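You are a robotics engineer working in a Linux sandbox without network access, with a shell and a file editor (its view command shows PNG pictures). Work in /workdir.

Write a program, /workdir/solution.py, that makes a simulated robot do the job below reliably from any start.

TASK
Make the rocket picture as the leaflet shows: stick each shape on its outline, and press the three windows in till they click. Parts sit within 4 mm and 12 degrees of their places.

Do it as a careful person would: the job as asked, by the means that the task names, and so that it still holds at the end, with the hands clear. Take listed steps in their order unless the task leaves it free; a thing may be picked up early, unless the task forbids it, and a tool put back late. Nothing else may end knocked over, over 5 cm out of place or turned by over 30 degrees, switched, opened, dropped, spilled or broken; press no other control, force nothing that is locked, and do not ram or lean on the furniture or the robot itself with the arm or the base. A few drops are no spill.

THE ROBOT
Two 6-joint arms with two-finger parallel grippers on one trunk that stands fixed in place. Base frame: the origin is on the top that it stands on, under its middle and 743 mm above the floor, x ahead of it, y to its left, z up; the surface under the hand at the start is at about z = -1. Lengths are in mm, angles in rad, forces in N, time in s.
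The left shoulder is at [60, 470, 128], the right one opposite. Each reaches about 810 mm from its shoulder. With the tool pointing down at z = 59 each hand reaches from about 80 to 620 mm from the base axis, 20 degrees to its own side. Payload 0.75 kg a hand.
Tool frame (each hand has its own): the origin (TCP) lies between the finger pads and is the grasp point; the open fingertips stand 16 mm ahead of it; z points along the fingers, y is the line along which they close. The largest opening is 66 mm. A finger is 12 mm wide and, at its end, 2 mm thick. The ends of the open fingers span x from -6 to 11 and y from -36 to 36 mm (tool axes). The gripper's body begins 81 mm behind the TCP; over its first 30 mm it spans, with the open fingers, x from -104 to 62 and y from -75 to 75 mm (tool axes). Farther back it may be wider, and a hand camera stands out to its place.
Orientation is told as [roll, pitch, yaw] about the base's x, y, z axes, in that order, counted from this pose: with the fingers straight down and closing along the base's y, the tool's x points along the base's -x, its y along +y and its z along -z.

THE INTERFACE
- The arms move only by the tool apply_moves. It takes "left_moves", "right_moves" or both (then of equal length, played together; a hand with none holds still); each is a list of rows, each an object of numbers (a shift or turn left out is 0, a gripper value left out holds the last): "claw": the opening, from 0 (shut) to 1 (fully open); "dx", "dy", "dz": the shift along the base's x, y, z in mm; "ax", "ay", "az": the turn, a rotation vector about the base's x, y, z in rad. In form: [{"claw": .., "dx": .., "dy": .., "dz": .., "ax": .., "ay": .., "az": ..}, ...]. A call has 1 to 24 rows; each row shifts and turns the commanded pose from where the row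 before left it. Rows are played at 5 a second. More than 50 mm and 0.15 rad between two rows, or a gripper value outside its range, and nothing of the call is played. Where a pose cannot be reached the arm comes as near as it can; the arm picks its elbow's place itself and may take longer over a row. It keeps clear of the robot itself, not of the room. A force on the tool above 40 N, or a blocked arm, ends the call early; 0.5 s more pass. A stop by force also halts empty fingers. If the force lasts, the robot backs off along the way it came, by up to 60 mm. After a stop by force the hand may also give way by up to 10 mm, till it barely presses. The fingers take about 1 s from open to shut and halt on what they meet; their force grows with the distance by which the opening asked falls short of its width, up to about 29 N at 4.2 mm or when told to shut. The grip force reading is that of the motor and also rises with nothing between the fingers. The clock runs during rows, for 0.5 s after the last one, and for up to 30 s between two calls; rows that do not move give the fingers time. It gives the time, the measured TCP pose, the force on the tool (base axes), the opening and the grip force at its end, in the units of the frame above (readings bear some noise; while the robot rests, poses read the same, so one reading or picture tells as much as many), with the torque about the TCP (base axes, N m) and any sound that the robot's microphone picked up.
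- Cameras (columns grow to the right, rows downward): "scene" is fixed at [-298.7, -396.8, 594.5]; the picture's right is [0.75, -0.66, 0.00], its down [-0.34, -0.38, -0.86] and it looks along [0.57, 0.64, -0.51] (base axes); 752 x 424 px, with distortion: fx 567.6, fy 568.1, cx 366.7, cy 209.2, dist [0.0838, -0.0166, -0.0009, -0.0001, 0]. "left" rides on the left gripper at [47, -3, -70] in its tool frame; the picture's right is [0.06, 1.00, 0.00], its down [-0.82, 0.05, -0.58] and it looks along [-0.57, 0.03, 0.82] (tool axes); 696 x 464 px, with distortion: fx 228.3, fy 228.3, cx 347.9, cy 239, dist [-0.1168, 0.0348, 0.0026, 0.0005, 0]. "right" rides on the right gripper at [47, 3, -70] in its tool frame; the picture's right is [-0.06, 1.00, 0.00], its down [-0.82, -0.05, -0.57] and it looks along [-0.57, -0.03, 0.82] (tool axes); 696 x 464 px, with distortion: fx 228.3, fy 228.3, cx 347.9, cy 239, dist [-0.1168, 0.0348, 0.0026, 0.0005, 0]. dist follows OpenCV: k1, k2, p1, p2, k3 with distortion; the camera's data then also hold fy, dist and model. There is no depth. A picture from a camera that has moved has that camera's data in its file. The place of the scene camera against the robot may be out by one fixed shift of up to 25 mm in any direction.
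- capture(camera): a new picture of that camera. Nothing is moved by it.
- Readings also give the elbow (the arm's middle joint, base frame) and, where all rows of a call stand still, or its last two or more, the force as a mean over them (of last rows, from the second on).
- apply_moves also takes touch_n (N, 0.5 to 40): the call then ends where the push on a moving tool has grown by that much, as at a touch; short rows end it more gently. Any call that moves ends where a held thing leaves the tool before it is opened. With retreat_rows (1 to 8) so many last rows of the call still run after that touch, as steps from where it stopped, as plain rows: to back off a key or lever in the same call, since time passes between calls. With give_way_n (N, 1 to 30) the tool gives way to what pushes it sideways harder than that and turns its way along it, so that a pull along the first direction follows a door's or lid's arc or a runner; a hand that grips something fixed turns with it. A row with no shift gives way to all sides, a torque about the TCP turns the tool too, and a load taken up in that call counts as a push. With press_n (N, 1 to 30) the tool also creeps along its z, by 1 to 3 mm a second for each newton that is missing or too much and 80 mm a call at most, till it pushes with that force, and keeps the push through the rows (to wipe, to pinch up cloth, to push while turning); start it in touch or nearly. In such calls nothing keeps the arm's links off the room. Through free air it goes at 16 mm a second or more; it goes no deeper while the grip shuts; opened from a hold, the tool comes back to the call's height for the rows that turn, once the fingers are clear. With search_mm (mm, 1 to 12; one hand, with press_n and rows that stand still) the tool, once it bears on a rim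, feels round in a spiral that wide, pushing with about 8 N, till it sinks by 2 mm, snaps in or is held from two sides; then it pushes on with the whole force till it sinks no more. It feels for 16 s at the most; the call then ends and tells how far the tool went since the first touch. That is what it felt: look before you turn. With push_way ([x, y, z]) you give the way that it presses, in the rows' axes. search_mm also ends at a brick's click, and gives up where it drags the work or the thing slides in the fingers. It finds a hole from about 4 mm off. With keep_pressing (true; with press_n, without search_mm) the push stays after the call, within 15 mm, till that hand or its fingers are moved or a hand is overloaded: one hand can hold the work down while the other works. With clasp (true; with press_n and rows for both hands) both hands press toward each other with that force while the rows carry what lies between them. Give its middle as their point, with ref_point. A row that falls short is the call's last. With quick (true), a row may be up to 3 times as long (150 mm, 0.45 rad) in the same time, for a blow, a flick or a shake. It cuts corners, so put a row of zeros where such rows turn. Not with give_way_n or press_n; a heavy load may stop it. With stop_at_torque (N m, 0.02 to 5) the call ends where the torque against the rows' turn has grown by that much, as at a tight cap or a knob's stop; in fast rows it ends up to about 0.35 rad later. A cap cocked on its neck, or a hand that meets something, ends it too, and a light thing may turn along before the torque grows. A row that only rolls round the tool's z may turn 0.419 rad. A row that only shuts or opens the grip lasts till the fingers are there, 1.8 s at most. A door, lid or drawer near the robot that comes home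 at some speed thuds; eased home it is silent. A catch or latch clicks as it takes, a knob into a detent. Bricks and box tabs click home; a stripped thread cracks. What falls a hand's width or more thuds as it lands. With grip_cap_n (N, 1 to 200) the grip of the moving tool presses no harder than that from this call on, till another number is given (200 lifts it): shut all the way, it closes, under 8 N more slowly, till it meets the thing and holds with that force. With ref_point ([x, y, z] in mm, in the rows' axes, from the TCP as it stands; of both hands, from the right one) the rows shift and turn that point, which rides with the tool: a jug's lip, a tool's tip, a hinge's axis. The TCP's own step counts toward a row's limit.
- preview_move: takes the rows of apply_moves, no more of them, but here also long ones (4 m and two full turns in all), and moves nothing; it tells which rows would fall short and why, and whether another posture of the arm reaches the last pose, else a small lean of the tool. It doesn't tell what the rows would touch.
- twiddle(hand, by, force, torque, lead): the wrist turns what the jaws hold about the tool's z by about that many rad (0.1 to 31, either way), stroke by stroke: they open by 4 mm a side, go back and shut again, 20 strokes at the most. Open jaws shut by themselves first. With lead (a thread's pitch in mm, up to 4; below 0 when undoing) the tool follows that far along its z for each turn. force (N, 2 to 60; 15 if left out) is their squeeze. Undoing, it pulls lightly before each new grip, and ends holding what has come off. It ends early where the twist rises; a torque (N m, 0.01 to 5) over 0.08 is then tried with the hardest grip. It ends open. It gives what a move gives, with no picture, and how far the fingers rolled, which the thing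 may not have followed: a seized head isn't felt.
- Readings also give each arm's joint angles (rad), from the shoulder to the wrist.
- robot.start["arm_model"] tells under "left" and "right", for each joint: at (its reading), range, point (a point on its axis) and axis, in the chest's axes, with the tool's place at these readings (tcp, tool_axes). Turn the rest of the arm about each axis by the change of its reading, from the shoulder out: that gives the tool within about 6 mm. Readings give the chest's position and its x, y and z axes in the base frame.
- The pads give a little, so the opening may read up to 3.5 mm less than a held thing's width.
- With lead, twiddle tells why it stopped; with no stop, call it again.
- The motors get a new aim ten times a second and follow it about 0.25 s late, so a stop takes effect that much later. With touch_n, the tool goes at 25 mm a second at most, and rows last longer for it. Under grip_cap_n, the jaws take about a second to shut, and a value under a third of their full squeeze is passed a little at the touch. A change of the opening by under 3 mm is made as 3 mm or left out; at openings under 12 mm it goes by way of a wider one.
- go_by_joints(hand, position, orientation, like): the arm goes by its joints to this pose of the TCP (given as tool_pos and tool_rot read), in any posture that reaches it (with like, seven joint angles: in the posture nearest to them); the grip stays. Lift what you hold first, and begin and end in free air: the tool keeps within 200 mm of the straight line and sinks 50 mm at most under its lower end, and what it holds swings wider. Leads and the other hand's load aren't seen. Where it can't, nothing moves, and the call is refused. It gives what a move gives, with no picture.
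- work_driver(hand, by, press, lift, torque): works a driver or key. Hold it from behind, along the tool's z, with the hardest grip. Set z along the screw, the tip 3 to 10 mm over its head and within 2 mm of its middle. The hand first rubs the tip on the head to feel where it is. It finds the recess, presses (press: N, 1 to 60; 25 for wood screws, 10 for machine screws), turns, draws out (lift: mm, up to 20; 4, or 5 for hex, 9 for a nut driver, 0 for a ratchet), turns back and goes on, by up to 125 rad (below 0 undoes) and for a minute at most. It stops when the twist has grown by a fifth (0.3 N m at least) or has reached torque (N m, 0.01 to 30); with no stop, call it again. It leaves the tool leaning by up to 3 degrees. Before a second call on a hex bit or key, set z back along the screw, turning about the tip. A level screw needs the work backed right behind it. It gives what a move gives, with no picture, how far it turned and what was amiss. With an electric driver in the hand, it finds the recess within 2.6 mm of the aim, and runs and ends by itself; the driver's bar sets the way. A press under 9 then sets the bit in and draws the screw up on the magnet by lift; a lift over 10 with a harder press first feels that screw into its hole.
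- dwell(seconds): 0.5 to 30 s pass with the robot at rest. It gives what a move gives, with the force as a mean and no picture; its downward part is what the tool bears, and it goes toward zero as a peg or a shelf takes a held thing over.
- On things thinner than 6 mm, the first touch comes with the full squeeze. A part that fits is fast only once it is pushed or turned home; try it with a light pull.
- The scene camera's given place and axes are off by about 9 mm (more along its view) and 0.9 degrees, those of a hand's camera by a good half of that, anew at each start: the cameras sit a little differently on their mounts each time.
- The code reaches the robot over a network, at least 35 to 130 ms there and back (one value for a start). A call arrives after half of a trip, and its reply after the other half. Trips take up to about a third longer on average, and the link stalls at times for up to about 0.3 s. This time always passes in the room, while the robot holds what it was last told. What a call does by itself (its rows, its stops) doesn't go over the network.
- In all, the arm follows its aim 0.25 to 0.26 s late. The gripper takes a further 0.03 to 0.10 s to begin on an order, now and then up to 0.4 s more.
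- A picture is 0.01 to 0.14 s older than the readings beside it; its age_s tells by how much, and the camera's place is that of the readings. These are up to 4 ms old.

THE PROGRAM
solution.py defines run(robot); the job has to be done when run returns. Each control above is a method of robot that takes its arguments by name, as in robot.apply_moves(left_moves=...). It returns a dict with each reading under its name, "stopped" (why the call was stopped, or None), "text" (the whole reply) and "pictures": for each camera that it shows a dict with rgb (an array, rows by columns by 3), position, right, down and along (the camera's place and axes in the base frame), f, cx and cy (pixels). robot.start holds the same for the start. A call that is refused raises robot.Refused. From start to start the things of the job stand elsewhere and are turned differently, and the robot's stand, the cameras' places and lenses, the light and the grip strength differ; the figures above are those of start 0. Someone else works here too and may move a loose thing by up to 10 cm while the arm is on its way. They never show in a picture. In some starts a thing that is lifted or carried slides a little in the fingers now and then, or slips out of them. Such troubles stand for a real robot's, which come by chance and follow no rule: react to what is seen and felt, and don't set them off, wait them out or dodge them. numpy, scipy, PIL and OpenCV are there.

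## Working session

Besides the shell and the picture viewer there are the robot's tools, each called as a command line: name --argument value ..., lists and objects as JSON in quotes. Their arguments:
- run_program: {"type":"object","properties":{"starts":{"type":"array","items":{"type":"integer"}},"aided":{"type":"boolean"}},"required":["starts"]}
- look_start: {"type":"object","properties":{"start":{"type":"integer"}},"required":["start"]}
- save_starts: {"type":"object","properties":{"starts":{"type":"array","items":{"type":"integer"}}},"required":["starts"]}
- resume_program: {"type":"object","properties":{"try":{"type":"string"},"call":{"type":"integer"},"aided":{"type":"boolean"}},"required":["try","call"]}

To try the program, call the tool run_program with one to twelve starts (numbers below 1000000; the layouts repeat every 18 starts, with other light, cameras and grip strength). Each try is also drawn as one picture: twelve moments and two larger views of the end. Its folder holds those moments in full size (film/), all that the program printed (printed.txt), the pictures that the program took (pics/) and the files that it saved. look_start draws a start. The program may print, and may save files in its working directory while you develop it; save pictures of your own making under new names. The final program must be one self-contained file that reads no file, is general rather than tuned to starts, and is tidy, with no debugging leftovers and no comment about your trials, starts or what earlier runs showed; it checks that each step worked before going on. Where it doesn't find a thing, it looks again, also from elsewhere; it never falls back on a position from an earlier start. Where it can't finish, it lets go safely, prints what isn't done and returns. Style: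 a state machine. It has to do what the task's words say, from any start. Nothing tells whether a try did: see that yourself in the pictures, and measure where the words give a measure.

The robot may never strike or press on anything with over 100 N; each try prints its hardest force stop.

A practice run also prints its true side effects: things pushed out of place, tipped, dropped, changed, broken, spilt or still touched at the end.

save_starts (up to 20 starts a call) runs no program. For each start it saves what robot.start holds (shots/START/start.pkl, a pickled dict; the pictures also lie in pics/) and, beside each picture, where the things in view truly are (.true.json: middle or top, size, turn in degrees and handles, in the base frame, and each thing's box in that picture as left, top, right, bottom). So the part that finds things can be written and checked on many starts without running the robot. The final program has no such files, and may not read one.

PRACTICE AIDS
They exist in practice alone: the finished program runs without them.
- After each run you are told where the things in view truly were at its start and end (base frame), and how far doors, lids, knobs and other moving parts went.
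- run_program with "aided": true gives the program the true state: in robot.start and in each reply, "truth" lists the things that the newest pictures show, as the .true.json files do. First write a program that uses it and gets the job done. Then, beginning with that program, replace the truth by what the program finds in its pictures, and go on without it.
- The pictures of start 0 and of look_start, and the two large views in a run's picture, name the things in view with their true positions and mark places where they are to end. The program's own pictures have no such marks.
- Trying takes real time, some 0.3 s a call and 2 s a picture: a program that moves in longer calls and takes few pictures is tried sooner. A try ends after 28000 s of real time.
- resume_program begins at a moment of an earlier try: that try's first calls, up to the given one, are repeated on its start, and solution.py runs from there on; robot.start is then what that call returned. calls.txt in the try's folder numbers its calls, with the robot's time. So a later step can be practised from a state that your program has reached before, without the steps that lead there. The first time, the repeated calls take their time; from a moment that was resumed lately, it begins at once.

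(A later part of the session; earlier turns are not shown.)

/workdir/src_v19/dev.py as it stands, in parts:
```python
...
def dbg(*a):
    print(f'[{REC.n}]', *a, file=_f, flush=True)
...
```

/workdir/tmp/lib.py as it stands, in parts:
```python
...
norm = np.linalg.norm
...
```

```bash
cd /workdir && cat src/5_scene.py src/6_plan.py
```

```text
# ------------------------------------------------------------------------------------------------- scene

LEAFLET_GAP, LEAFLET_LEAN, LEAFLET_HEIGHT = 10.0, 0.46, 275.0
TRAY_HEIGHT, TILE_HEIGHT, TILE_INSET = 12.0, 52.0, 8.0


@dataclass(eq=False)
class Part:
    kind: Kind
    pose: np.ndarray
    score: float = 0.0


class Scene:
    """What is on the table: the board, the parts, and the things to keep clear of."""

    def __init__(self, board, pictures, arms):
        self.board = board
        self.floor = board[2, 3] - BOARD_THICKNESS - MAT_THICKNESS / 2
        self.loose, self.stuck = [], []
        grid = table_grid(self.floor, 3)
        plans = [picture.from_above(grid) for picture in pictures]

        def patches(hues, width):
            votes = sum(np.where(coloured(rgb, hues, 0.2), 1, -1) * shown for rgb, shown in plans)
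            mask = cv2.morphologyEx((votes > 0).astype(np.uint8), cv2.MORPH_CLOSE, np.ones((5, 5)))
            cv2.fillPoly(mask, cv2.findContours(mask, cv2.RETR_EXTERNAL, cv2.CHAIN_APPROX_SIMPLE)[0], 1)
            mask = cv2.morphologyEx(mask, cv2.MORPH_OPEN, np.ones((width, width)))
            return [grid.place(cv2.convexHull(contour)[:, 0])
                    for contour in cv2.findContours(mask, cv2.RETR_EXTERNAL, cv2.CHAIN_APPROX_SIMPLE)[0]]

        mat = np.vstack(patches(MAT_HUES, 7) or [carry(board, lifted(BOARD))[:, :2]])
        self.mat = cv2.boxPoints(cv2.minAreaRect(mat.astype(np.float32))).astype(float)
        sides = np.roll(self.mat, 1, 0) - self.mat
        self.ahead = max(sides / norm(sides, axis=1, keepdims=True), key=lambda way: way[0])
        self.blocks = [(ring([54], 16), 0, 68), (ring([37], 16), 0, 105)]
        for arm in arms:
            self.blocks += [(ring([76], 16) + arm.shoulder[:2], 0, 120),
                            (ring([101], 16) + arm.shoulder[:2] + [8, 0], 0, 94),
                            (rectangle(400, 220) + arm.shoulder[:2] - [95, 0], 0, 14)]
        for tray in patches(WOOD_HUES, 15):
            self.blocks += [(tray, 0, TRAY_HEIGHT), (tray, TILE_INSET, TILE_HEIGHT)]

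    def clearance(self, points):
        """How far each point is from the robot's mast and feet, the tray, and the leaflets behind the mat."""
        height = points[:, 2] - self.floor
        before = (self.mat @ self.ahead).max() + LEAFLET_GAP - points[:, :2] @ self.ahead
        gaps = [np.maximum(before * np.cos(LEAFLET_LEAN) + height * np.sin(LEAFLET_LEAN), height - LEAFLET_HEIGHT),
                np.hypot(points[:, 0] + 0.3 * (height - 70), points[:, 1]) - 27]
        gaps += [np.maximum(polygon_distance(polygon, points) + inset, height - top)
                 for polygon, inset, top in self.blocks]
        return np.min(gaps, 0)

    def parts(self, without=None):
        """The kind and pose of each part, loose or stuck."""
        return ([(part.kind, part.pose) for part in self.loose if part is not without]
                + [(part.kind, self.board @ part.pose) for part in self.stuck if part is not without])

    def room(self, points, without):
        """The least level gap between these points and the board or the parts that reach up to them."""
        gap = 50.0
        for kind, pose in self.parts(without) + [(SLAB, self.board @ shift(z=-BOARD_THICKNESS))]:
            local = carry(inv(pose), points)
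            near = (local[:, 2] < kind.height + 0.5) & (norm(local[:, :2], axis=1) < kind.radius + gap)
            if near.any():
                gap = min(gap, polygon_distance(kind.outline, local[near]).min())
        return gap

    def sightings(self, picture, grid, z, kinds):
        """The loose parts that a picture shows at about this height."""
        stuck = [(part.kind, self.board @ part.pose) for part in self.stuck]
        return [Part(kind, pose, score) for kind, pose, score in find_parts(picture, grid, z, kinds, stuck)
                if self.clearance(pose[None, :3, 3] + [0, 0, 20])[0] > 2]

    def update(self, picture, place):
        """Takes over the poses of the loose parts that a picture shows round a place. Gives those parts."""
        grid = grid_round(place[:2, 3], 150, place[2, 3] + WINDOW.height, 1.5)
        seen = self.sightings(picture, grid, place[2, 3], {part.kind for part in self.loose})
        pairs = [(part, new) for part in self.loose for new in seen if part.kind is new.kind
                 and apart(part.pose, new.pose) < (200 if new.score > 0.62 else 20)]
        matched = []
        for part, new in sorted(pairs, key=lambda pair: apart(pair[0].pose, pair[1].pose)):
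            if part not in matched and all(apart(new.pose, other.pose) > 12 for other in matched):
                dbg("  seen", part.kind.name, vector_of(inv(part.pose) @ new.pose) * [1, 1, 1, 57, 57, 57], round(new.score, 2))
                part.pose = levelled(new.pose)
                matched.append(part)
        return matched

    def take_stock(self, pictures, wanted):
        """Finds the loose parts anew: of each kind as many as are wanted, those on which most pictures agree."""
        grid = table_grid(self.floor + WINDOW.height, 2)
        seen = [part for picture in pictures for part in self.sightings(picture, grid, self.floor, set(wanted))]
        merged = []
        for part in sorted(seen, key=lambda each: -each.score):
            same = next((other for other in merged if apart(other.pose, part.pose) < 20), None)
            if same is None:
                merged.append(Part(part.kind, part.pose, part.score ** 4))
            elif same.kind is part.kind:
                same.score += part.score ** 4
        merged.sort(key=lambda part: -part.score)
        self.loose = [part for kind in KINDS
                      for part in [each for each in merged if each.kind is kind][:wanted.count(kind)]]
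        for part in self.loose:
            part.pose = shift(*part.pose[:2, 3], self.ground(part.pose, part)) @ turn(z=heading(part.pose))

    def ground(self, pose, without=None):
        """The height of what lies under this place: a stuck part, the body, the board, the mat or the table."""
        place = pose[None, :3, 3]
        beneath = [(part.kind, self.board @ part.pose) for part in self.stuck]
        for kind, other in beneath + [each for each in self.parts(without) if each[0] is BODY]:
            if polygon_distance(kind.outline, carry(inv(other), place))[0] < 0:
                return other[2, 3] + kind.height
        if polygon_distance(BOARD, carry(inv(self.board), place))[0] < 0:
            return self.board[2, 3]
        return self.floor - MAT_THICKNESS / 2 * np.clip(polygon_distance(self.mat, place)[0] / 10 - 1, -1, 1)

    def lying_on(self, kind, pose):
        """The loose parts that lie where a part of this kind is to go."""
        spots = carry(pose, lifted(np.vstack([along_polygon(kind.outline * size, 4)[0] for size in (0.3, 0.65, 1)])))
        return [part for part in self.loose if self.ground(part.pose, part) > self.board[2, 3] - 1
                and polygon_distance(part.kind.outline, carry(inv(part.pose), spots)).min() < 3]

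    def neighbours(self, part):
        """The loose parts that lie so near to this one that they may be in the fingers' way."""
        rim = carry(part.pose, lifted(along_polygon(part.kind.outline, 4)[0]))
        return [other for other in self.loose if other is not part
                and polygon_distance(other.kind.outline, carry(inv(other.pose), rim)).min() < 12]

    def free_spots(self, part):
        """Level places with room for a part and the fingers round it."""
        spots = []
        for x in range(120, 461, 20):
            for y in range(-300, 301, 20):
                point = np.array([[x, y, self.floor]])
                gap = min(self.room(point, part), self.clearance(point)[0],
                          abs(polygon_distance(self.mat, point)[0]) + 20)
                if gap > min(part.kind.radius, 32) + 12:
                    spots.append(shift(x, y, self.ground(shift(x, y))))
        return spots


# ---------------------------------------------------------------------------------------------- planning

HOVER = shift(z=38)
PICK_MARGIN, RELEASE_MARGIN = 4.5, 2.0
HAND_OUTLINE = np.array([[-110, -30], [-35, -77], [35, -77], [68, -28], [68, 28], [35, 77], [-35, 77], [-110, 30]])
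HAND_POINTS = np.vstack([lifted(np.vstack([HAND_OUTLINE, along_polygon(HAND_OUTLINE, 30)[0]]), z) for z in (-78, -135)]
                        + [lifted(ring([50], 10), -200), [[62, -20, -58], [62, 20, -58]]])


def finger_points(opening):
    """Points on the outside of both fingers, in the tool's frame."""
    return np.array([[x, side * (opening / 2 + y), 16 - back]
                     for back in (0, 3, 7, 12, 25, 45, 70) for side in (1, -1)
                     for x in (-1.5 - 0.36 * back, 3.3, 8.1 + 0.21 * back) for y in (0.1 * back, 2.3 + 0.42 * back)])


def grips(kind):
    """The poses of the tool in a part's frame by which it can be held, each with a cost."""
    for rank, point in enumerate(kind.grip_points):
        for yaw in (np.pi / 2, -np.pi / 2)[:1 + kind.symmetry % 2]:
            for pitch in (0, 0.2, -0.2, 0.4, -0.4, 0.6, -0.6):
                grip = shift(*point) @ shift(z=3 * abs(pitch)) @ turn(z=yaw) @ turn(y=pitch) @ DOWN @ inv(FINGERTIPS)
                yield grip, 3 * (rank > 0) + (60 if kind is WINDOW else 20) * pitch ** 2


def leans(kind):
    """The ways in which a part may tip as the fingers close, each with a cost. A narrow one lets the hand lean."""
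    for angle in (0, 0.2, -0.2) if kind is FLAME else (0,):
        yield shift(z=abs(angle) * kind.grip_width / 2) @ turn(y=angle), 20 * abs(angle)


def shortage(margin, least, ample):
    """A cost that is nil for an ample margin, rises to 10 at the least one, and is endless below that."""
    return np.inf if margin < least else 10 * (max(ample - margin, 0) / (ample - least)) ** 2


@dataclass
class Plan:
    """Which arm holds a part how, and where it puts it down."""
    cost: float
    arm: Arm = None
    grip: np.ndarray = None
    source: np.ndarray = None
    lean: np.ndarray = None
    goal: np.ndarray = None
    final: bool = True

    def tool_at_source(self):
        return self.source @ self.lean @ self.grip

    def tool_at_goal(self):
        return self.goal @ self.grip


def cheapest(plans):
    return min(plans, key=lambda plan: plan.cost, default=Plan(np.inf))


class Planner:
    """Chooses arms, grips, views and ways that are in easy reach and clear of the scene."""

    def __init__(self, scene, arms):
        self.scene, self.arms = scene, arms
        self.tried = []

    def note(self, plan):
        """Makes the poses of a plan dearer, so that another is chosen should it fail."""
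        self.tried += [(plan.arm, plan.tool_at_source()), (plan.arm, plan.tool_at_goal())]

    def arm_clearance(self, arm, joints):
        tool, points, _ = arm.chain(joints)
        gaps = self.scene.clearance(np.vstack([np.linspace(points[2], points[3], 6), carry(tool, HAND_POINTS)]))
        return min(gaps[:6].min() - 40, gaps[6:].min())

    def posture_cost(self, arm, tool):
        joints = arm.inverse(tool)
        cost = (shortage(joints[2], 0.2, 0.7) + shortage(min(*(joints - JOINT_RANGES[0]), *(JOINT_RANGES[1] - joints)), 0.08, 0.3)
                + shortage(arm.upper * np.cos(joints[1]), -140, -40) + 0.1 * joints[5] ** 2)
        return cost if cost == np.inf else cost + shortage(self.arm_clearance(arm, joints), 5, 35)

    def cost(self, arm, tool, part, margin):
        """How awkward it is to have the hand at a part, with the fingers that far off it, and above it."""
        cost = (self.posture_cost(arm, tool) + self.posture_cost(arm, HOVER @ tool)) / 2
        if cost == np.inf:
            return cost
        fingers = carry(tool, np.vstack([finger_points(part.kind.grip_width + gap) for gap in (0, 2 * margin)]))
        repeats = sum(other is arm and norm(step_between(pose, tool) / np.repeat([25, 0.15], 3)) < 1
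                      for other, pose in self.tried)
        return (cost + 0.3 * repeats ** 4 + shortage(self.scene.clearance(fingers).min(), -2, 12)
                + shortage(self.scene.room(fingers, part), -2, 4))

    def best_twin(self, arm, part, pose, grip, margin):
        """The cost and the pose of the best of the like poses of a part."""
        options = [(self.cost(arm, pose @ twin @ grip, part, margin), pose @ twin) for twin in part.kind.twins]
        return min(options, key=lambda option: option[0])

    def picks(self, part, pose):
        plans = []
        for arm, (grip, grip_cost), (lean, lean_cost) in product(self.arms, grips(part.kind), leans(part.kind)):
            cost, source = self.best_twin(arm, part, pose, lean @ grip, PICK_MARGIN)
            plans.append(Plan(cost + grip_cost + lean_cost, arm, grip, source, lean))
        return sorted(plans, key=lambda plan: plan.cost)

    def transfer(self, part, picks, goal):
        """The best of the picks for bringing the part to the goal."""
        best = Plan(np.inf)
        for pick in picks:
            if pick.cost >= best.cost:
                break
            cost, twin = self.best_twin(pick.arm, part, goal, pick.grip, RELEASE_MARGIN)
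            best = cheapest([best, replace(pick, cost=pick.cost + cost, goal=twin)])
        return best

    def stops(self, part, picks):
        """Plans that lay the part on a free spot."""
        middle = shift(230, 60 * picks[0].arm.sign)
        return [replace(self.transfer(part, picks, spot @ turn(z=quarter * np.pi / 2)), final=False)
                for spot in sorted(self.scene.free_spots(part), key=lambda each: apart(each, middle))[:9:3]
                for quarter in range(4 if part.kind.symmetry < 5 else 1)]

    def put_aside(self, part):
        return cheapest(self.stops(part, self.picks(part, part.pose)))

    def plan(self, part, goal):
        """Straight to the goal if that goes well, else to a free spot from which the part can be taken on."""
        picks = self.picks(part, part.pose)
        plans = [self.transfer(part, picks, goal)]
        if plans[0].cost > picks[0].cost + 14:
            for first in self.stops(part, picks):
                if first.cost + 8 < cheapest(plans).cost:
                    first.cost += 8 + self.transfer(part, self.picks(part, first.goal), goal).cost
                    plans.append(first)
        return cheapest(plans)

    def beside(self, arm, tool, part):
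        """A pose shifted level from this one that gives a second line of sight to the part, as steep as may be."""
        def cost(pose):
            corners = carry(inv(pose) @ part.pose, lifted(part.kind.outline * (1 + 8 / part.kind.radius), 10))
            return (self.posture_cost(arm, pose) + apart(pose @ arm.mount, part.pose) / 10
                    + 60 * np.mean(~arm.picture.shows(carry(arm.picture.tool, corners))))

        return min((shift(*way, 8) @ tool for way in ring([58], 16)), key=cost)

    def best_pose(self, options):
        """The arm and the pose of the tool that go best together, of poses that each come with a cost."""
        return min(((self.posture_cost(arm, tool) + extra + (apart(arm.pose(), arm.home) < 20), arm, tool)
                    for tool, extra in options for arm in self.arms), key=lambda option: option[0])

    def overhead(self, place, height):
        """An arm and a pose with the camera as straight above the place as it gets."""
        mount = shift(*-self.arms[0].drawn_mount[:3, 3] * [1, 0, 1])
        return self.best_pose([(shift(*place[:3, 3]) @ turn(z=yaw) @ turn(x=roll, y=lean) @ shift(z=height)
                                @ turn(y=0.2) @ DOWN @ mount, 40 * np.hypot(roll, lean))
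                               for yaw in np.arange(-3, 3.1, 0.5)
                               for roll, lean in ((0, 0), (0.25, 0), (-0.25, 0), (0, -0.25), (0, -0.5))])[1:]

    def pressing(self, place):
        """An arm and a pose with the fingertips on the place, as upright as they get."""
        return self.best_pose([(shift(*place[:3, 3]) @ turn(z=yaw) @ turn(x=roll) @ DOWN @ inv(FINGERTIPS), 30 * abs(roll))
                               for yaw in np.arange(-3, 3.1, 0.5) for roll in (0, 0.2, -0.2, 0.4, -0.4)])[1:]

    @staticmethod
    def leg(arm, start, end):
        """Joint angles on the way between two poses, on which the tool does not dip."""
        first, last = arm.inverse(start), arm.inverse(end)
        count = int(max(norm(end[:3, 3] - start[:3, 3]) / 28, abs(last - first).max() / 0.1)) + 1
        way = []
        for share in np.arange(1, count + 1) / count:
            pose = arm.forward(first + (last - first) * share)
            pose[2, 3] = max(pose[2, 3], start[2, 3] + (end[2, 3] - start[2, 3]) * share)
            way.append(arm.inverse(pose))
        return way

    def route(self, arm, goal):
        """Joint angles along a free way to the goal: the direct one, or else a higher one nearer to the arm."""
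        start, options = arm.pose(), []
        load = np.vstack([finger_points(FULL_OPENING)[::5], lifted(ring([35], 8), 22)])

        def margin(joints):
            return min(self.arm_clearance(arm, joints), self.scene.clearance(carry(arm.forward(joints), load)).min())

        needed = min(20, margin(arm.joints()) - 2, margin(arm.inverse(goal)) - 2)
        hub = arm.inverse(shift(270, 170 * arm.sign, 130) @ DOWN)
        hub[5] = (arm.joints()[5] + arm.inverse(goal)[5]) / 2
        up, over = (shift(z=max(0, 105 - pose[2, 3])) @ pose for pose in (start, goal))
        for stops in ([], [up, over], [up, arm.forward(hub), over]):
            way = [joints for a, b in zip([start] + stops, stops + [goal]) for joints in self.leg(arm, a, b)]
            options.append((min(map(margin, way)), way))
            if options[-1][0] >= needed:
                break
        return max(options, key=lambda option: option[0])[1]
```

```bash
cd /workdir && cat src/3_vision.py
```

```text
# ------------------------------------------------------------------------------------------------ vision

BRIGHTER = np.full(3, 0.58)
MAT_HUES, WOOD_HUES = (222, 250), (27, 42)

# A finger's blade and root as half-spaces (a, b, c, d) with a x + b y + c z <= d, in tool axes with y counted
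# outward from the inner face of the fingertip, and the edges that outline the blade in the hand's camera.
FINGER_SOLIDS = [np.array([[0, 0, 1, 16.4], [1, 0, 0.21, 12.0], [-1, 0, 0.362, 7.8], [0, -1, -0.101, -1.3],
                           [0, 1, 0.42, 9.8]]),
                 np.array([[0, 0, 1, -26], [1, 0, 0.21, 12.5], [-1, 0, 0, 40], [0, -1, 0, -5], [0, 1, 0, 42]])]
FINGER_EDGES = np.array([[[14.0, 14.0, -12], [8.6, 3.2, 14]], [[6.0, 0, 16], [0.5, 0, 16]],
                         [[-2.3, 0.2, 14], [-22.5, 5.9, -42]]])


def camera_pose(data):
    left, _, right = np.linalg.svd(np.array([data["right"], data["down"], data["along"]]).T)
    pose = shift(*data["position"])
    pose[:3, :3] = left @ right
    return pose


def sample(image, pixels, mode=cv2.INTER_LINEAR):
    return cv2.remap(image, pixels.astype(np.float32), None, mode, borderMode=cv2.BORDER_REPLICATE)


class Picture:
    """A picture of a hand's camera, with the state of the arm when it was taken."""

    def __init__(self, data, arm):
        self.data, self.arm = data, arm
        self.raw = cv2.GaussianBlur(np.asarray(data["rgb"], np.float32), (0, 0), 0.7)
        self.read_joints = arm.inverse(camera_pose(data) @ inv(arm.drawn_mount))
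        self.opening = float(arm.read("opening"))
        self.refresh()

    def refresh(self):
        """Takes over the arm's present calibration."""
        self.rgb = self.raw * self.arm.gains
        self.tool = self.arm.forward(self.read_joints + self.arm.zero)
        self.camera = self.tool @ self.arm.mount

    def project(self, points):
        local = (points - self.camera[:3, 3]) @ self.camera[:3, :3]
        depth = np.maximum(local[..., 2], 1e-3)
        x, y = np.clip(local[..., 0] / depth, -3, 3), np.clip(local[..., 1] / depth, -3, 3)
        k1, k2, p1, p2, k3 = self.data.get("dist", np.zeros(5))
        square = x * x + y * y
        radial = 1 + square * (k1 + square * (k2 + square * k3))
        across = x * radial + 2 * p1 * x * y + p2 * (square + 2 * x * x)
        down = y * radial + 2 * p2 * x * y + p1 * (square + 2 * y * y)
        return np.stack([self.data["f"] * across + self.data["cx"],
                         self.data.get("fy", self.data["f"]) * down + self.data["cy"]], -1)

    def frames(self, pixels):
        return ((pixels > 3) & (pixels < np.array(self.raw.shape[1::-1]) - 4)).all(-1)

    def shows(self, points):
        """Which points lie in the picture and not behind a finger."""
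        shown = self.frames(self.project(points))
        rays = carry(inv(self.tool), points[shown]) - self.arm.mount[:3, 3]
        free = np.ones(len(rays), bool)
        for mirror in ([1, 1, 1], [1, -1, 1]):
            eye = self.arm.mount[:3, 3] * mirror - [0, self.opening / 2, 0]
            for solid in FINGER_SOLIDS:
                rate = solid[:, :3] @ (rays * mirror).T + 1e-9
                entry = (solid[:, 3] - solid[:, :3] @ eye)[:, None] / rate
                free &= np.where(rate < 0, entry, 0).max(0) >= np.where(rate > 0, entry, 1).min(0)
        shown[shown] = free
        return shown

    def from_above(self, grid):
        """The picture as it lies on the grid's plane, and where it shows that plane."""
        return sample(self.rgb, self.project(grid.points)), self.shows(grid.points)

    def without(self, parts):
        """The picture with these parts, each a kind and a pose, blacked out."""
        rest = copy(self)
        rest.rgb = self.rgb.copy()
        for kind, pose in parts:
            for z in np.linspace(0, kind.height, 5):
                corners = self.project(carry(pose, lifted(kind.outline, z)))
                if self.frames(corners).any():
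                    cv2.fillPoly(rest.rgb, [corners.round().astype(np.int32)], 0)
                    cv2.polylines(rest.rgb, [corners.round().astype(np.int32)], True, 0, 2)
        return rest


class Grid:
    """A level raster: its columns run along x and its rows along y."""

    def __init__(self, low, high, z, cell):
        self.low, self.cell = np.array(low, float), cell
        x, y = np.meshgrid(np.arange(low[0], high[0], cell), np.arange(low[1], high[1], cell))
        self.points = np.stack([x, y, np.full(x.shape, float(z))], -1)

    def place(self, cells):
        return self.low + np.array(cells) * self.cell


def grid_round(place, half, z, cell):
    return Grid(np.array(place[:2]) - half, np.array(place[:2]) + half + cell / 2, z, cell)


def table_grid(z, cell):
    return Grid((-100, -520), (640, 720), z, cell)


def coloured(rgb, hues, saturation=0.33, value=45):
    hsv = cv2.cvtColor(rgb, cv2.COLOR_RGB2HSV)
    return ((hsv[..., 0] - hues[0]) % 360 < hues[1] - hues[0]) & (hsv[..., 1] > saturation) & (hsv[..., 2] > value)


def marks(points, directions, tint=(0, 0, 0), line=False):
    """Rows of features to look for: point, direction, tint, and whether it is a thin line or an edge.

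    An edge has more of the tint on its left as the camera sees it; without a tint any change of colour counts.
    """
    return np.column_stack([points, directions, np.tile([*tint, line], (len(points), 1))])


def moved_marks(pose, rows):
    return np.column_stack([carry(pose, rows[:, :3]), rows[:, 3:6] @ pose[:3, :3].T, rows[:, 6:]])


def behind_prism(kind, pose, eye, points, margin):
    """Which points a part at this pose hides from the eye."""
    eye, points = carry(inv(pose), eye), carry(inv(pose), points)
    hidden = np.zeros(len(points), bool)
    for z in np.linspace(0, kind.height, 4):
        entry = points + (eye - points) * ((z - points[:, 2:]) / (eye[2] - points[:, 2:]))
        near = (points[:, 2] < z + 0.5) & (norm(entry[:, :2], axis=1) < kind.radius + margin)
        hidden[near] |= polygon_distance(kind.outline, entry[near]) < margin
    return hidden


def part_marks(picture, kind, pose, shaded=False):
    """The edges of a part that face the camera, in the part's frame. In the hand's shade, only its silhouette."""
    eye = carry(inv(pose), picture.camera[:3, 3])
    flat, ways = along_polygon(kind.outline, 2, {BODY: 5, WINDOW: 0}.get(kind, 1.5))
    facing = ((eye[:2] - flat) * ways[:, ::-1] * [1, -1]).sum(1) > 0
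    open_foot = facing & ~behind_prism(kind, np.eye(4), eye, lifted(flat), -0.2)
    flat = flat + kind.bevel * ways[:, ::-1] * [-1, 1]
    top, bottom, directions = lifted(flat, kind.height - kind.bevel), lifted(flat, kind.bevel), lifted(ways)
    pixels = picture.project(carry(pose, top))
    along = picture.project(carry(pose, top + directions)) - pixels
    wall = picture.project(carry(pose, bottom)) - pixels
    wide = abs(along[:, 0] * wall[:, 1] - along[:, 1] * wall[:, 0]) > 3 * norm(along, axis=1)
    brink, hue = facing & wide & (not shaded), kind.tint * (kind.hues is not None)
    return np.vstack([marks(top[~facing], directions[~facing], hue if shaded else kind.tint),
                      marks(top[brink], directions[brink], BRIGHTER),
                      marks(bottom[open_foot], directions[open_foot], hue)])


def print_marks():
    rows = []
    for kind, place in OUTLINES:
        flat, ways = along_polygon(kind.outline, 2.5, 5 if kind is BODY else 2)
        rows.append(moved_marks(place, marks(lifted(flat), lifted(ways), BRIGHTER, line=True)))
    rows = np.vstack(rows)
    seam = (abs(rows[:, 1] - 69) < 2) & (abs(rows[:, 0]) < 28)
    return rows[~seam]


PRINT_MARKS = print_marks()


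def board_marks(picture, pose):
    """The board's print, and its rim, which is darker in blue than the mat or the table."""
    eye = carry(inv(pose), picture.camera[:3, 3])
    flat, ways = along_polygon(BOARD, 5, 8)
    facing = ((eye[:2] - flat) * ways[:, ::-1] * [1, -1]).sum(1) > 0
    rim = marks(np.column_stack([flat, -BOARD_THICKNESS * facing]), lifted(ways), (0, 0, -1))
    return np.vstack([PRINT_MARKS, rim])


@dataclass
class Fit:
    """Where a thing was found, how many of its features in view lie there, and their share."""
    pose: np.ndarray
    count: int = 0
    share: float = 0.0
    misfit: float = np.inf
    information: np.ndarray = None

    def merit(self):
        return self.share - self.misfit


def find_marks(picture, rows, reach):
    """Looks for features across their direction. Gives which were found, where, and the normals."""
    pixels = picture.project(rows[:, :3])
    along = picture.project(rows[:, :3] + 0.2 * rows[:, 3:6]) - pixels
    normals = along[:, ::-1] * [-1, 1] / (norm(along, axis=1, keepdims=True) + 1e-9)
    offsets = np.arange(-reach - 3, reach + 3.1, 0.5)
    spots = pixels[:, None] + offsets[:, None] * normals[:, None]
    side = normals[:, None, ::-1] * [-1, 1]
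    profile = (sample(picture.rgb, spots + side, cv2.INTER_CUBIC) + sample(picture.rgb, spots - side, cv2.INTER_CUBIC)) / 2
    tint, line = rows[:, None, 6:9], rows[:, 9:] > 0
    fall = profile[:, 3:-7] - profile[:, 7:-3]
    level = (profile * tint).sum(2)
    ridge = level[:, 5:-5] - (level[:, :-10] + level[:, 10:]) / 2
    strength = np.where(line, ridge, np.where(tint.any(2), (fall * tint).sum(2), norm(fall, axis=2)))
    before, peak, after = strength[:, :-2], strength[:, 1:-1], strength[:, 2:]
    offsets = offsets[6:-6]
    lopsided = line & (abs(level[:, :-10] - level[:, 10:]) > 1.5 * ridge)[:, 1:-1]
    merit = np.where((peak >= before) & (peak > after) & (peak > np.where(line, 9, 5)) & ~lopsided,
                     np.sqrt(abs(peak)) * np.exp(-(offsets / reach) ** 2), 0)
    best = np.arange(len(rows)), merit.argmax(1)
    bend = np.maximum(2 * peak[best] - before[best] - after[best], 1e-6)
    distance = offsets[best[1]] + 0.25 * (after[best] - before[best]) / bend
    return merit[best] > 0, pixels + normals * distance[:, None], normals


def fit_pose(picture, marks_at, guess, spread, reaches=(6, 4, 3, 2), pivot=np.eye(4), others=(), masked=True):
    """Moves a pose until its features lie on those of the picture.

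    spread is how far the guess may be off (shift and turn, in the axes of the pivot, which rides on the thing);
    others are the kinds and poses of parts that may hide it.
    """
    prior = np.diag(1 / np.square(spread))
    probes = np.array([0.01, 0.01, 0.01, 1e-4, 1e-4, 1e-4])
    change, back = np.zeros(6), inv(pivot)

    def pose_at(vector):
        return guess @ pivot @ pose_of(vector) @ back

    for reach in reaches:
        local = marks_at(pose_at(change))
        rows = moved_marks(pose_at(change), local)
        shown = picture.shows(rows[:, :3]) if masked else picture.frames(picture.project(rows[:, :3]))
        for kind, pose in others:
            shown &= ~behind_prism(kind, pose, picture.camera[:3, 3], rows[:, :3], 2.5)
        if shown.sum() < 8:
            return Fit(guess)
        found, spots, normals = find_marks(picture, rows[shown], reach)
        if found.sum() < 8:
            return Fit(guess)
        points, spots, normals = local[shown][found, :3], spots[found], normals[found]
        gaps = np.array([((spots - picture.project(carry(pose_at(change + probe), points))) * normals).sum(1)
                         for probe in (np.zeros(6), *np.diag(probes))])
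        slopes, gap = (gaps[0] - gaps[1:]).T / probes, gaps[0]
        for scale in reach * np.array([0.6, 0.4, 0.3, 0.25, 0.25]):
            weights = 1 / (1 + (gap / scale) ** 2) ** 2 / (0.6 * reach) ** 2
            information = slopes.T @ (slopes * weights[:, None])
            step = np.linalg.solve(information + prior, slopes.T @ (weights * gaps[0]) - prior @ change)
            gap = gaps[0] - slopes @ step
        change = change + step
    close = int((abs(gap) < 1).sum())
    return Fit(pose_at(change), close, close / shown.sum(), np.mean(np.minimum(gap ** 2, 0.5)), information)


def fit_mount(pictures):
    """The camera's pose in the tool's frame, from the outline of the open fingers in several pictures."""
    picture = Picture(pictures[0].data, pictures[0].arm)
    brightest = np.max([each.rgb.max(2) for each in pictures], 0)
    picture.rgb = np.dstack([brightest] * 3)
    rows = []
    for side in (1, -1):
        for start, end in (FINGER_EDGES + [0, picture.opening / 2, 0]) * [1, side, 1]:
            count = round(norm(end - start) / 3) + 6
            way = (end - start) / norm(end - start) * side
            rows.append(marks(np.linspace(start, end, count), np.tile(way, (count, 1)), -BRIGHTER))
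    rows = np.vstack(rows)
    shifts = np.mgrid[-21:22:1.5, -18:19:1.5, -21:22:1.5].reshape(3, -1).T
    pixels = picture.project(carry(picture.tool, rows[:, :3] + shifts[:, None]))
    along = picture.project(carry(picture.tool, rows[:, :3] + rows[:, 3:6] + shifts[:, None])) - pixels
    outward = 5 * along[..., ::-1] * [-1, 1] / norm(along, axis=2, keepdims=True).clip(1e-9)
    level = np.log(cv2.GaussianBlur(brightest, (0, 0), 2) + 10)
    contrast = (sample(level, pixels + outward) - sample(level, pixels - outward)).clip(-0.8, 0.8).mean(1)
    fit = fit_pose(picture, lambda pose: rows, picture.tool @ shift(*shifts[contrast.argmax()]),
                   [5, 5, 5, 0.008, 0.008, 0.008], (10, 6, 4, 2, 2), picture.arm.mount, masked=False)
    return inv(fit.pose) @ picture.camera, fit.share


def grey_gains(pictures):
    """Gains for red, green and blue that make the table grey."""
    grid = Grid((20, -330), (430, 480), 0, 5)
    colours = np.vstack([rgb[shown] for rgb, shown in (picture.from_above(grid) for picture in pictures)])
    pale = colours[(colours.min(1) > 0.6 * colours.max(1)) & (colours.max(1) < 250)]
    table = np.median(pale[pale.mean(1) > 0.7 * np.percentile(pale.mean(1), 90)], 0)
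    return table.mean() / table


def search_board(picture, z):
    """Finds the board anywhere in a picture by its print, even where the camera's pose is some degrees off."""
    grey = picture.rgb.mean(2)
    ground = cv2.morphologyEx(grey, cv2.MORPH_OPEN, np.ones((7, 7)))
    lines = np.clip((grey - ground - 6) / 15, 0, 1) * (cv2.dilate(ground, np.ones((7, 7))) < 125)
    grid = table_grid(z, 1.5)
    plan = sample(lines.astype(np.float32), picture.project(grid.points)) * picture.shows(grid.points)
    plan = cv2.GaussianBlur(plan, (0, 0), 2)[::2, ::2]
    half, matches = 45, []
    for angle in np.radians(np.arange(0, 360, 4)):
        cells = np.round(carry(turn(z=angle), PRINT_MARKS[:, :3])[:, :2] / 3).astype(int) + half
        pattern = np.zeros((2 * half + 1, 2 * half + 1), np.float32)
        np.add.at(pattern, (cells[:, 1], cells[:, 0]), 1)
        pattern = cv2.GaussianBlur(pattern, (0, 0), 1) - cv2.GaussianBlur(pattern, (0, 0), 4)
        _, score, _, cell = cv2.minMaxLoc(cv2.filter2D(plan, -1, pattern, borderType=cv2.BORDER_CONSTANT))
        matches.append((score, angle, *grid.place(2 * np.array(cell))))
    fits = [fit_pose(picture, lambda pose: PRINT_MARKS, shift(x, y, z) @ turn(z=angle),
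                     [30, 30, 25, 0.08, 0.08, 0.1], (10, 8, 6, 4, 3, 2, 2))
            for _, angle, x, y in sorted(matches, reverse=True)[:4]]
    return max(fits, key=lambda fit: fit.count)


def calibrate(arms, sightings):
    """Sets the joints' zeros so that all sightings agree on one level board. Gives its pose and the misfits.

    A sighting is a picture, the board's pose in that camera, and the information on that pose.
    """
    floor = np.diag(np.square([0.8, 0.8, 1.0, 0.003, 0.003, 0.002]))
    whiteners = [np.linalg.cholesky(inv(floor + inv(information) / 2)).T for _, _, information in sightings]
    zero_spread = np.tile(np.radians([1, 1, 1, 2.5, 2.5, 2.5]), len(arms))

    def board_of(values):
        return shift(*values[:3]) @ turn(z=values[3])

    def misfits(values):
        zeros = dict(zip(arms, values[4:].reshape(-1, 6)))
        return np.array([whitener @ vector_of(
            inv(picture.arm.forward(picture.read_joints + zeros[picture.arm]) @ picture.arm.mount @ seen)
            @ board_of(values)) for (picture, seen, _), whitener in zip(sightings, whiteners)])

    last = sightings[-1][0].camera @ sightings[-1][1]
    values = np.concatenate([last[:3, 3], [heading(last)], *[arm.zero for arm in arms]])
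    for loss in ("linear", "cauchy"):
        values = least_squares(lambda v: np.r_[misfits(v).ravel(), v[4:] / zero_spread, v[2] / 5], values,
                               x_scale="jac", loss=loss, f_scale=3, max_nfev=30).x
    for arm, zero in zip(arms, values[4:].reshape(-1, 6)):
        arm.zero = zero
    return board_of(values), norm(misfits(values), axis=1)


def silhouette(kind, angle, eye, grid):
    """The cells of the grid that a part in its middle covers, its walls included. The grid lies on its top."""
    top = carry(turn(z=angle), lifted(kind.outline))[:, :2] + grid.points[..., :2].mean((0, 1))
    to_foot = (eye[:2] - top) * kind.height / (eye[2] - grid.points[0, 0, 2] + kind.height)
    mask = np.zeros(grid.points.shape[:2], np.uint8)
    for share in np.linspace(0, 1, 5):
        corners = (top + share * to_foot - grid.low) / grid.cell
        cv2.fillPoly(mask, [np.round(16 * corners).astype(np.int32)], 1, shift=4)
    return mask


def colour_masks(kind, rgb):
    """Where a small picture has the colour of this kind, and where it has it more vividly than a printed outline."""
    if kind is SLAB:
        return [(rgb.max(2) < 115) & ~coloured(rgb, MAT_HUES, 0.2)] * 2
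    chroma = np.ptp(rgb, axis=2) * coloured(rgb, kind.hues, 0.28)
    return chroma > 0, chroma > 0.4 * cv2.blur(chroma, (5, 5)).max()


def match_shape(picture, kind, place, z, reach):
    """The pose near a place at which the part's silhouette best covers its colour, and how well (1 at most)."""
    cell, matches = kind.radius / 20, []
    window, wide = (grid_round(place, cells * cell, z + kind.height, cell) for cells in (40, 40 + round(reach / cell)))
    rgb, shown = picture.from_above(wide)
    votes = np.dstack([np.where(mask, 1, -1) * shown for mask in colour_masks(kind, rgb)]).astype(np.float32)
    for angle in np.arange(0, 2 * np.pi / kind.symmetry, min(0.14, 8 / kind.radius)):
        inside = silhouette(kind, angle, picture.camera[:3, 3], window)
        border = cv2.dilate(inside, np.ones((9, 9))) - inside
        pattern = np.dstack([inside / inside.sum(), -(border / border.sum())]).astype(np.float32) / 2
        _, score, _, corner = cv2.minMaxLoc(cv2.matchTemplate(votes, pattern, cv2.TM_CCORR))
        matches.append((score, angle, *wide.place(np.array(corner) + 40)))
    score, angle, x, y = max(matches)
    return shift(x, y, z) @ turn(z=angle), score


def shape_guesses(picture, kind, grid, plan, z):
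    """Rough poses for the patches of the part's colour that have its size and shape, or hold it and a neighbour."""
    rgb, shown = plan
    _, _, stats, middles = cv2.connectedComponentsWithStats((coloured(rgb, kind.hues) & shown).astype(np.uint8))
    sizes = stats[1:, cv2.CC_STAT_AREA] * grid.cell ** 2 / kind.area
    matches = [match_shape(picture, kind, grid.place(middle), z, kind.radius * max(0.6, size / 2))
               for middle, size in zip(middles[1:], sizes) if 0.5 < size < 4]
    return [(pose, score) for pose, score in matches if score > 0.55]


def disc_guesses(grid, plan, z):
    """Rough poses for the grey patches that are brighter or pinker than the ground all round a window's rim."""
    rgb, shown = plan
    levels = np.log(cv2.GaussianBlur(rgb, (0, 0), 1) + 5) @ np.array([[10, 22], [0, -44], [0, 22]], np.float32)
    cells = np.stack(np.meshgrid(np.arange(rgb.shape[1]), np.arange(rgb.shape[0])), -1).astype(np.float32)
    score, top = 0, [levels[..., 0]] * 4
    for way in ring([1 / grid.cell], 16).astype(np.float32):
        inner, outer = sample(levels, cells + 9 * way), sample(levels, cells + 14.5 * way)
        top.append(inner[..., 0])
        score += np.clip(np.maximum(*cv2.split(inner - outer)), -1, 1) / 16
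    score = (score - 0.2 * np.std(top, 0)) * (shown & (rgb.min(2) > np.maximum(0.82 * rgb.max(2), 70)))
    peaks = (score > 0.72) & (score == cv2.dilate(score, np.ones((11, 11))))
    return [(shift(*grid.points[row, column, :2], z), score[row, column]) for row, column in np.argwhere(peaks)]


def fit_part(picture, kind, guess, spread, reaches=(6, 4, 3, 2), others=(), shaded=False):
    spread = np.array(spread) * [1, 1, 1, 1, 1, 1e-3 if kind is WINDOW else 1]
    return fit_pose(picture, lambda pose: part_marks(picture, kind, pose, shaded), guess, spread, reaches, others=others)


def fit_tilted(picture, kind, fit, others=()):
    """Tries whether a part that fits badly lies aslant."""
    middle = shift(z=kind.height / 2)
    tilted = [fit_part(picture, kind, fit.pose @ middle @ turn(*tilt) @ inv(middle), [3, 3, 3, 0.1, 0.1, 0.1],
                       (4, 3, 2, 2), others) for tilt in ring([0.18], 4)]
    return max([fit] + tilted, key=lambda each: each.share + 0.2 * (each is fit))


def fit_guess(picture, kind, guess):
    """Fits a part from a rough pose, in which a flame may point the wrong way."""
    reach = max(2, round(800 / norm(guess[:3, 3] - picture.camera[:3, 3])))

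    def attempt(shaded):
        return max((fit_part(picture, kind, guess @ turn(z=angle), [5, 5, 2, 0.02, 0.02, 0.2],
                             (reach, max(2, reach // 2), 2, 2), shaded=shaded)
                    for angle in ((0, np.pi) if kind is FLAME else (0,))), key=Fit.merit)

    fit = attempt(False)
    if fit.share < 0.7 or kind is WINDOW:
        fit = max(fit, attempt(True), key=Fit.merit)
    return fit_tilted(picture, kind, fit) if fit.share < 0.7 else fit


def find_parts(picture, grid, z, kinds, known):
    """The parts that lie at about this height on the grid, besides the known ones, each as its kind, pose and score.

    Parts of one colour run together in a picture, so those that are known or found are blacked out.
    """
    eye, found = picture.camera[:3, 3], []
    pixels = picture.project(grid.points)
    shown = picture.shows(grid.points) & (norm(grid.points[..., :2] - eye[:2], axis=2) < 1.5 * (eye[2] - z))
    for kind in sorted(kinds, key=lambda each: -each.area) + [FLAME] * (FLAME in kinds):
        rest = picture.without([each[:2] for each in known + found if kind.looks_like(each[0])])
        plan = sample(rest.rgb, pixels), shown
        for guess, score in disc_guesses(grid, plan, z) if kind is WINDOW else shape_guesses(rest, kind, grid, plan, z):
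            fit = fit_guess(picture, kind, guess)
            if fit.share > 0.6 and all(apart(fit.pose, each[1]) > 8 for each in known + found if each[0] is kind):
                found.append((kind, fit.pose, score * fit.share))
    return found
```

```bash
cd /workdir && ls runs | tr '\n' ' '; cat dg.sh; cat > tmp/q31.py <<'E'
import re,glob,sys,numpy as np,collections
H=collections.defaultdict(list);P=collections.defaultdict(list)
for f in sorted(sum([glob.glob(f'/workdir/runs/{p}*/dbg.txt') for p in sys.argv[1:]],[])):
    st=None
    for l in open(f):
        m=re.match(r'\[\d+\] ([A-Z_]+) ?(.*)',l)
        if m: st,kind=m.group(1),m.group(2).split()[-1]; continue
        if '  held' in l:
            v=[float(x) for x in re.findall(r'-?\d+\.?\d*(?:e-?\+?\d+)?',l)[1:]]; H[kind].append(v)
        if '  placed' in l:
            v=[float(x) for x in re.findall(r'-?\d+\.?\d*(?:e-?\+?\d+)?',l)[1:]]; k=l.split()[-1]
            if len(v)==7: P[st,k].append(v)
np.set_printoptions(precision=2,suppress=True,linewidth=200)
q=[0,10,50,90,97,100]
for k,v in H.items():
    v=np.array(v); print(k,len(v),'slide',np.percentile(np.hypot(v[:,0],v[:,1]),q),'twist',np.percentile(abs(v[:,5]),q),'open',np.percentile(v[:,8],[0,10,50,100]))
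for k,v in sorted(P.items()):
    v=np.array(v); print(k,len(v),'share',np.percentile(v[:,5],[0,3,10,50]),'err',np.percentile(np.linalg.norm(v[:,:3],axis=1),[50,90,100]),'tw',np.percentile(v[:,3],[50,90,100]))
E
python3 tmp/q31.py 019 020 021 022 023
```

```text
002_start7 003_start7 004_start14 004_start7 005_start11 006_start1 006_start11 006_start13 007_start18 008_start19 008_start20 008_start21 008_start24 008_start25 008_start26 008_start28 008_start32 008_start33 008_start34 008_start35 008_start36 009_start18 010_start18 011_start18 012_start18 013_start18 014_start18 015_start18 015_start19 016_start18 016_start19 017_start20 017_start21 017_start22 017_start23 017_start24 017_start25 018_start21 018_start23 019_start25 019_start26 019_start27 019_start28 019_start29 019_start30 020_start26 021_start26 022_start26 022_start31 022_start32 022_start33 022_start34 022_start35 023_start26 023_start31 023_start32 023_start33 023_start34 023_start35 024_start35 025_start35 #!/bin/bash
# dg.sh dir pattern
grep -E "$2" $1/dbg.txt | cut -c1-220 | sed 's/  */ /g'
flame 83 slide [0.01 0.15 0.47 1.23 2.03 2.91] twist [0.   0.03 0.12 0.51 0.71 1.37] open [11.9 12.  12.1 12.2]
body 21 slide [0.01 0.09 0.27 0.59 0.78 0.95] twist [0.01 0.01 0.14 0.28 0.31 0.32] open [53.  53.1 53.2 53.3]
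window 35 slide [0.11 0.21 0.58 0.98 1.17 1.38] twist [0. 0. 0. 0. 0. 0.] open [22.4  22.54 22.7  22.9 ]
nose 23 slide [0.03 0.18 0.62 1.46 2.11 2.67] twist [0.08 0.1  0.43 2.06 6.41 9.53] open [51.5 52.3 52.4 52.6]
star 46 slide [0.19 0.34 0.66 1.53 1.94 2.24] twist [0.03 0.62 2.2  5.21 6.36 7.91] open [30.4 30.7 31.  31.6]
('CHECK', '0.0') 71 share [0.72 0.72 0.76 0.92] err [0.92 1.93 3.8 ] tw [0.2 0.5 1.9]
('CHECK', 'body') 12 share [0.66 0.74 0.89 1.  ] err [2.28 4.51 4.64] tw [0.1  0.29 0.4 ]
('CHECK', 'flame') 56 share [0.55 0.63 0.85 0.95] err [1.24 4.16 5.15] tw [0.3 1.  2.2]
('CHECK', 'nose') 11 share [0.67 0.69 0.75 0.75] err [2.23 4.09 4.52] tw [0.3 0.5 0.6]
('CHECK', 'star') 22 share [0.78 0.78 0.8  0.92] err [1.22 2.22 3.26] tw [0.25 0.97 1.9 ]
('CHECK', 'window') 18 share [0.64 0.67 0.71 0.81] err [0.6  1.14 1.82] tw [0. 0. 0.]
('REVIEW', '0.0') 44 share [0.67 0.69 0.75 0.98] err [1.33 2.94 3.72] tw [0.4  1.07 1.7 ]
('REVIEW', '0.23') 1 share [1. 1. 1. 1.] err [2.46 2.46 2.46] tw [2.1 2.1 2.1]
('REVIEW', 'flame') 25 share [0.45 0.48 0.72 0.95] err [1.89 3.04 4.29] tw [0.6 1.6 4.8]
('REVIEW', 'nose') 6 share [0.66 0.66 0.67 0.91] err [1.57 2.53 2.9 ] tw [0.3  0.75 0.9 ]
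('REVIEW', 'star') 24 share [0.71 0.77 0.82 0.92] err [0.93 2.32 2.57] tw [0.45 0.7  2.1 ]
```

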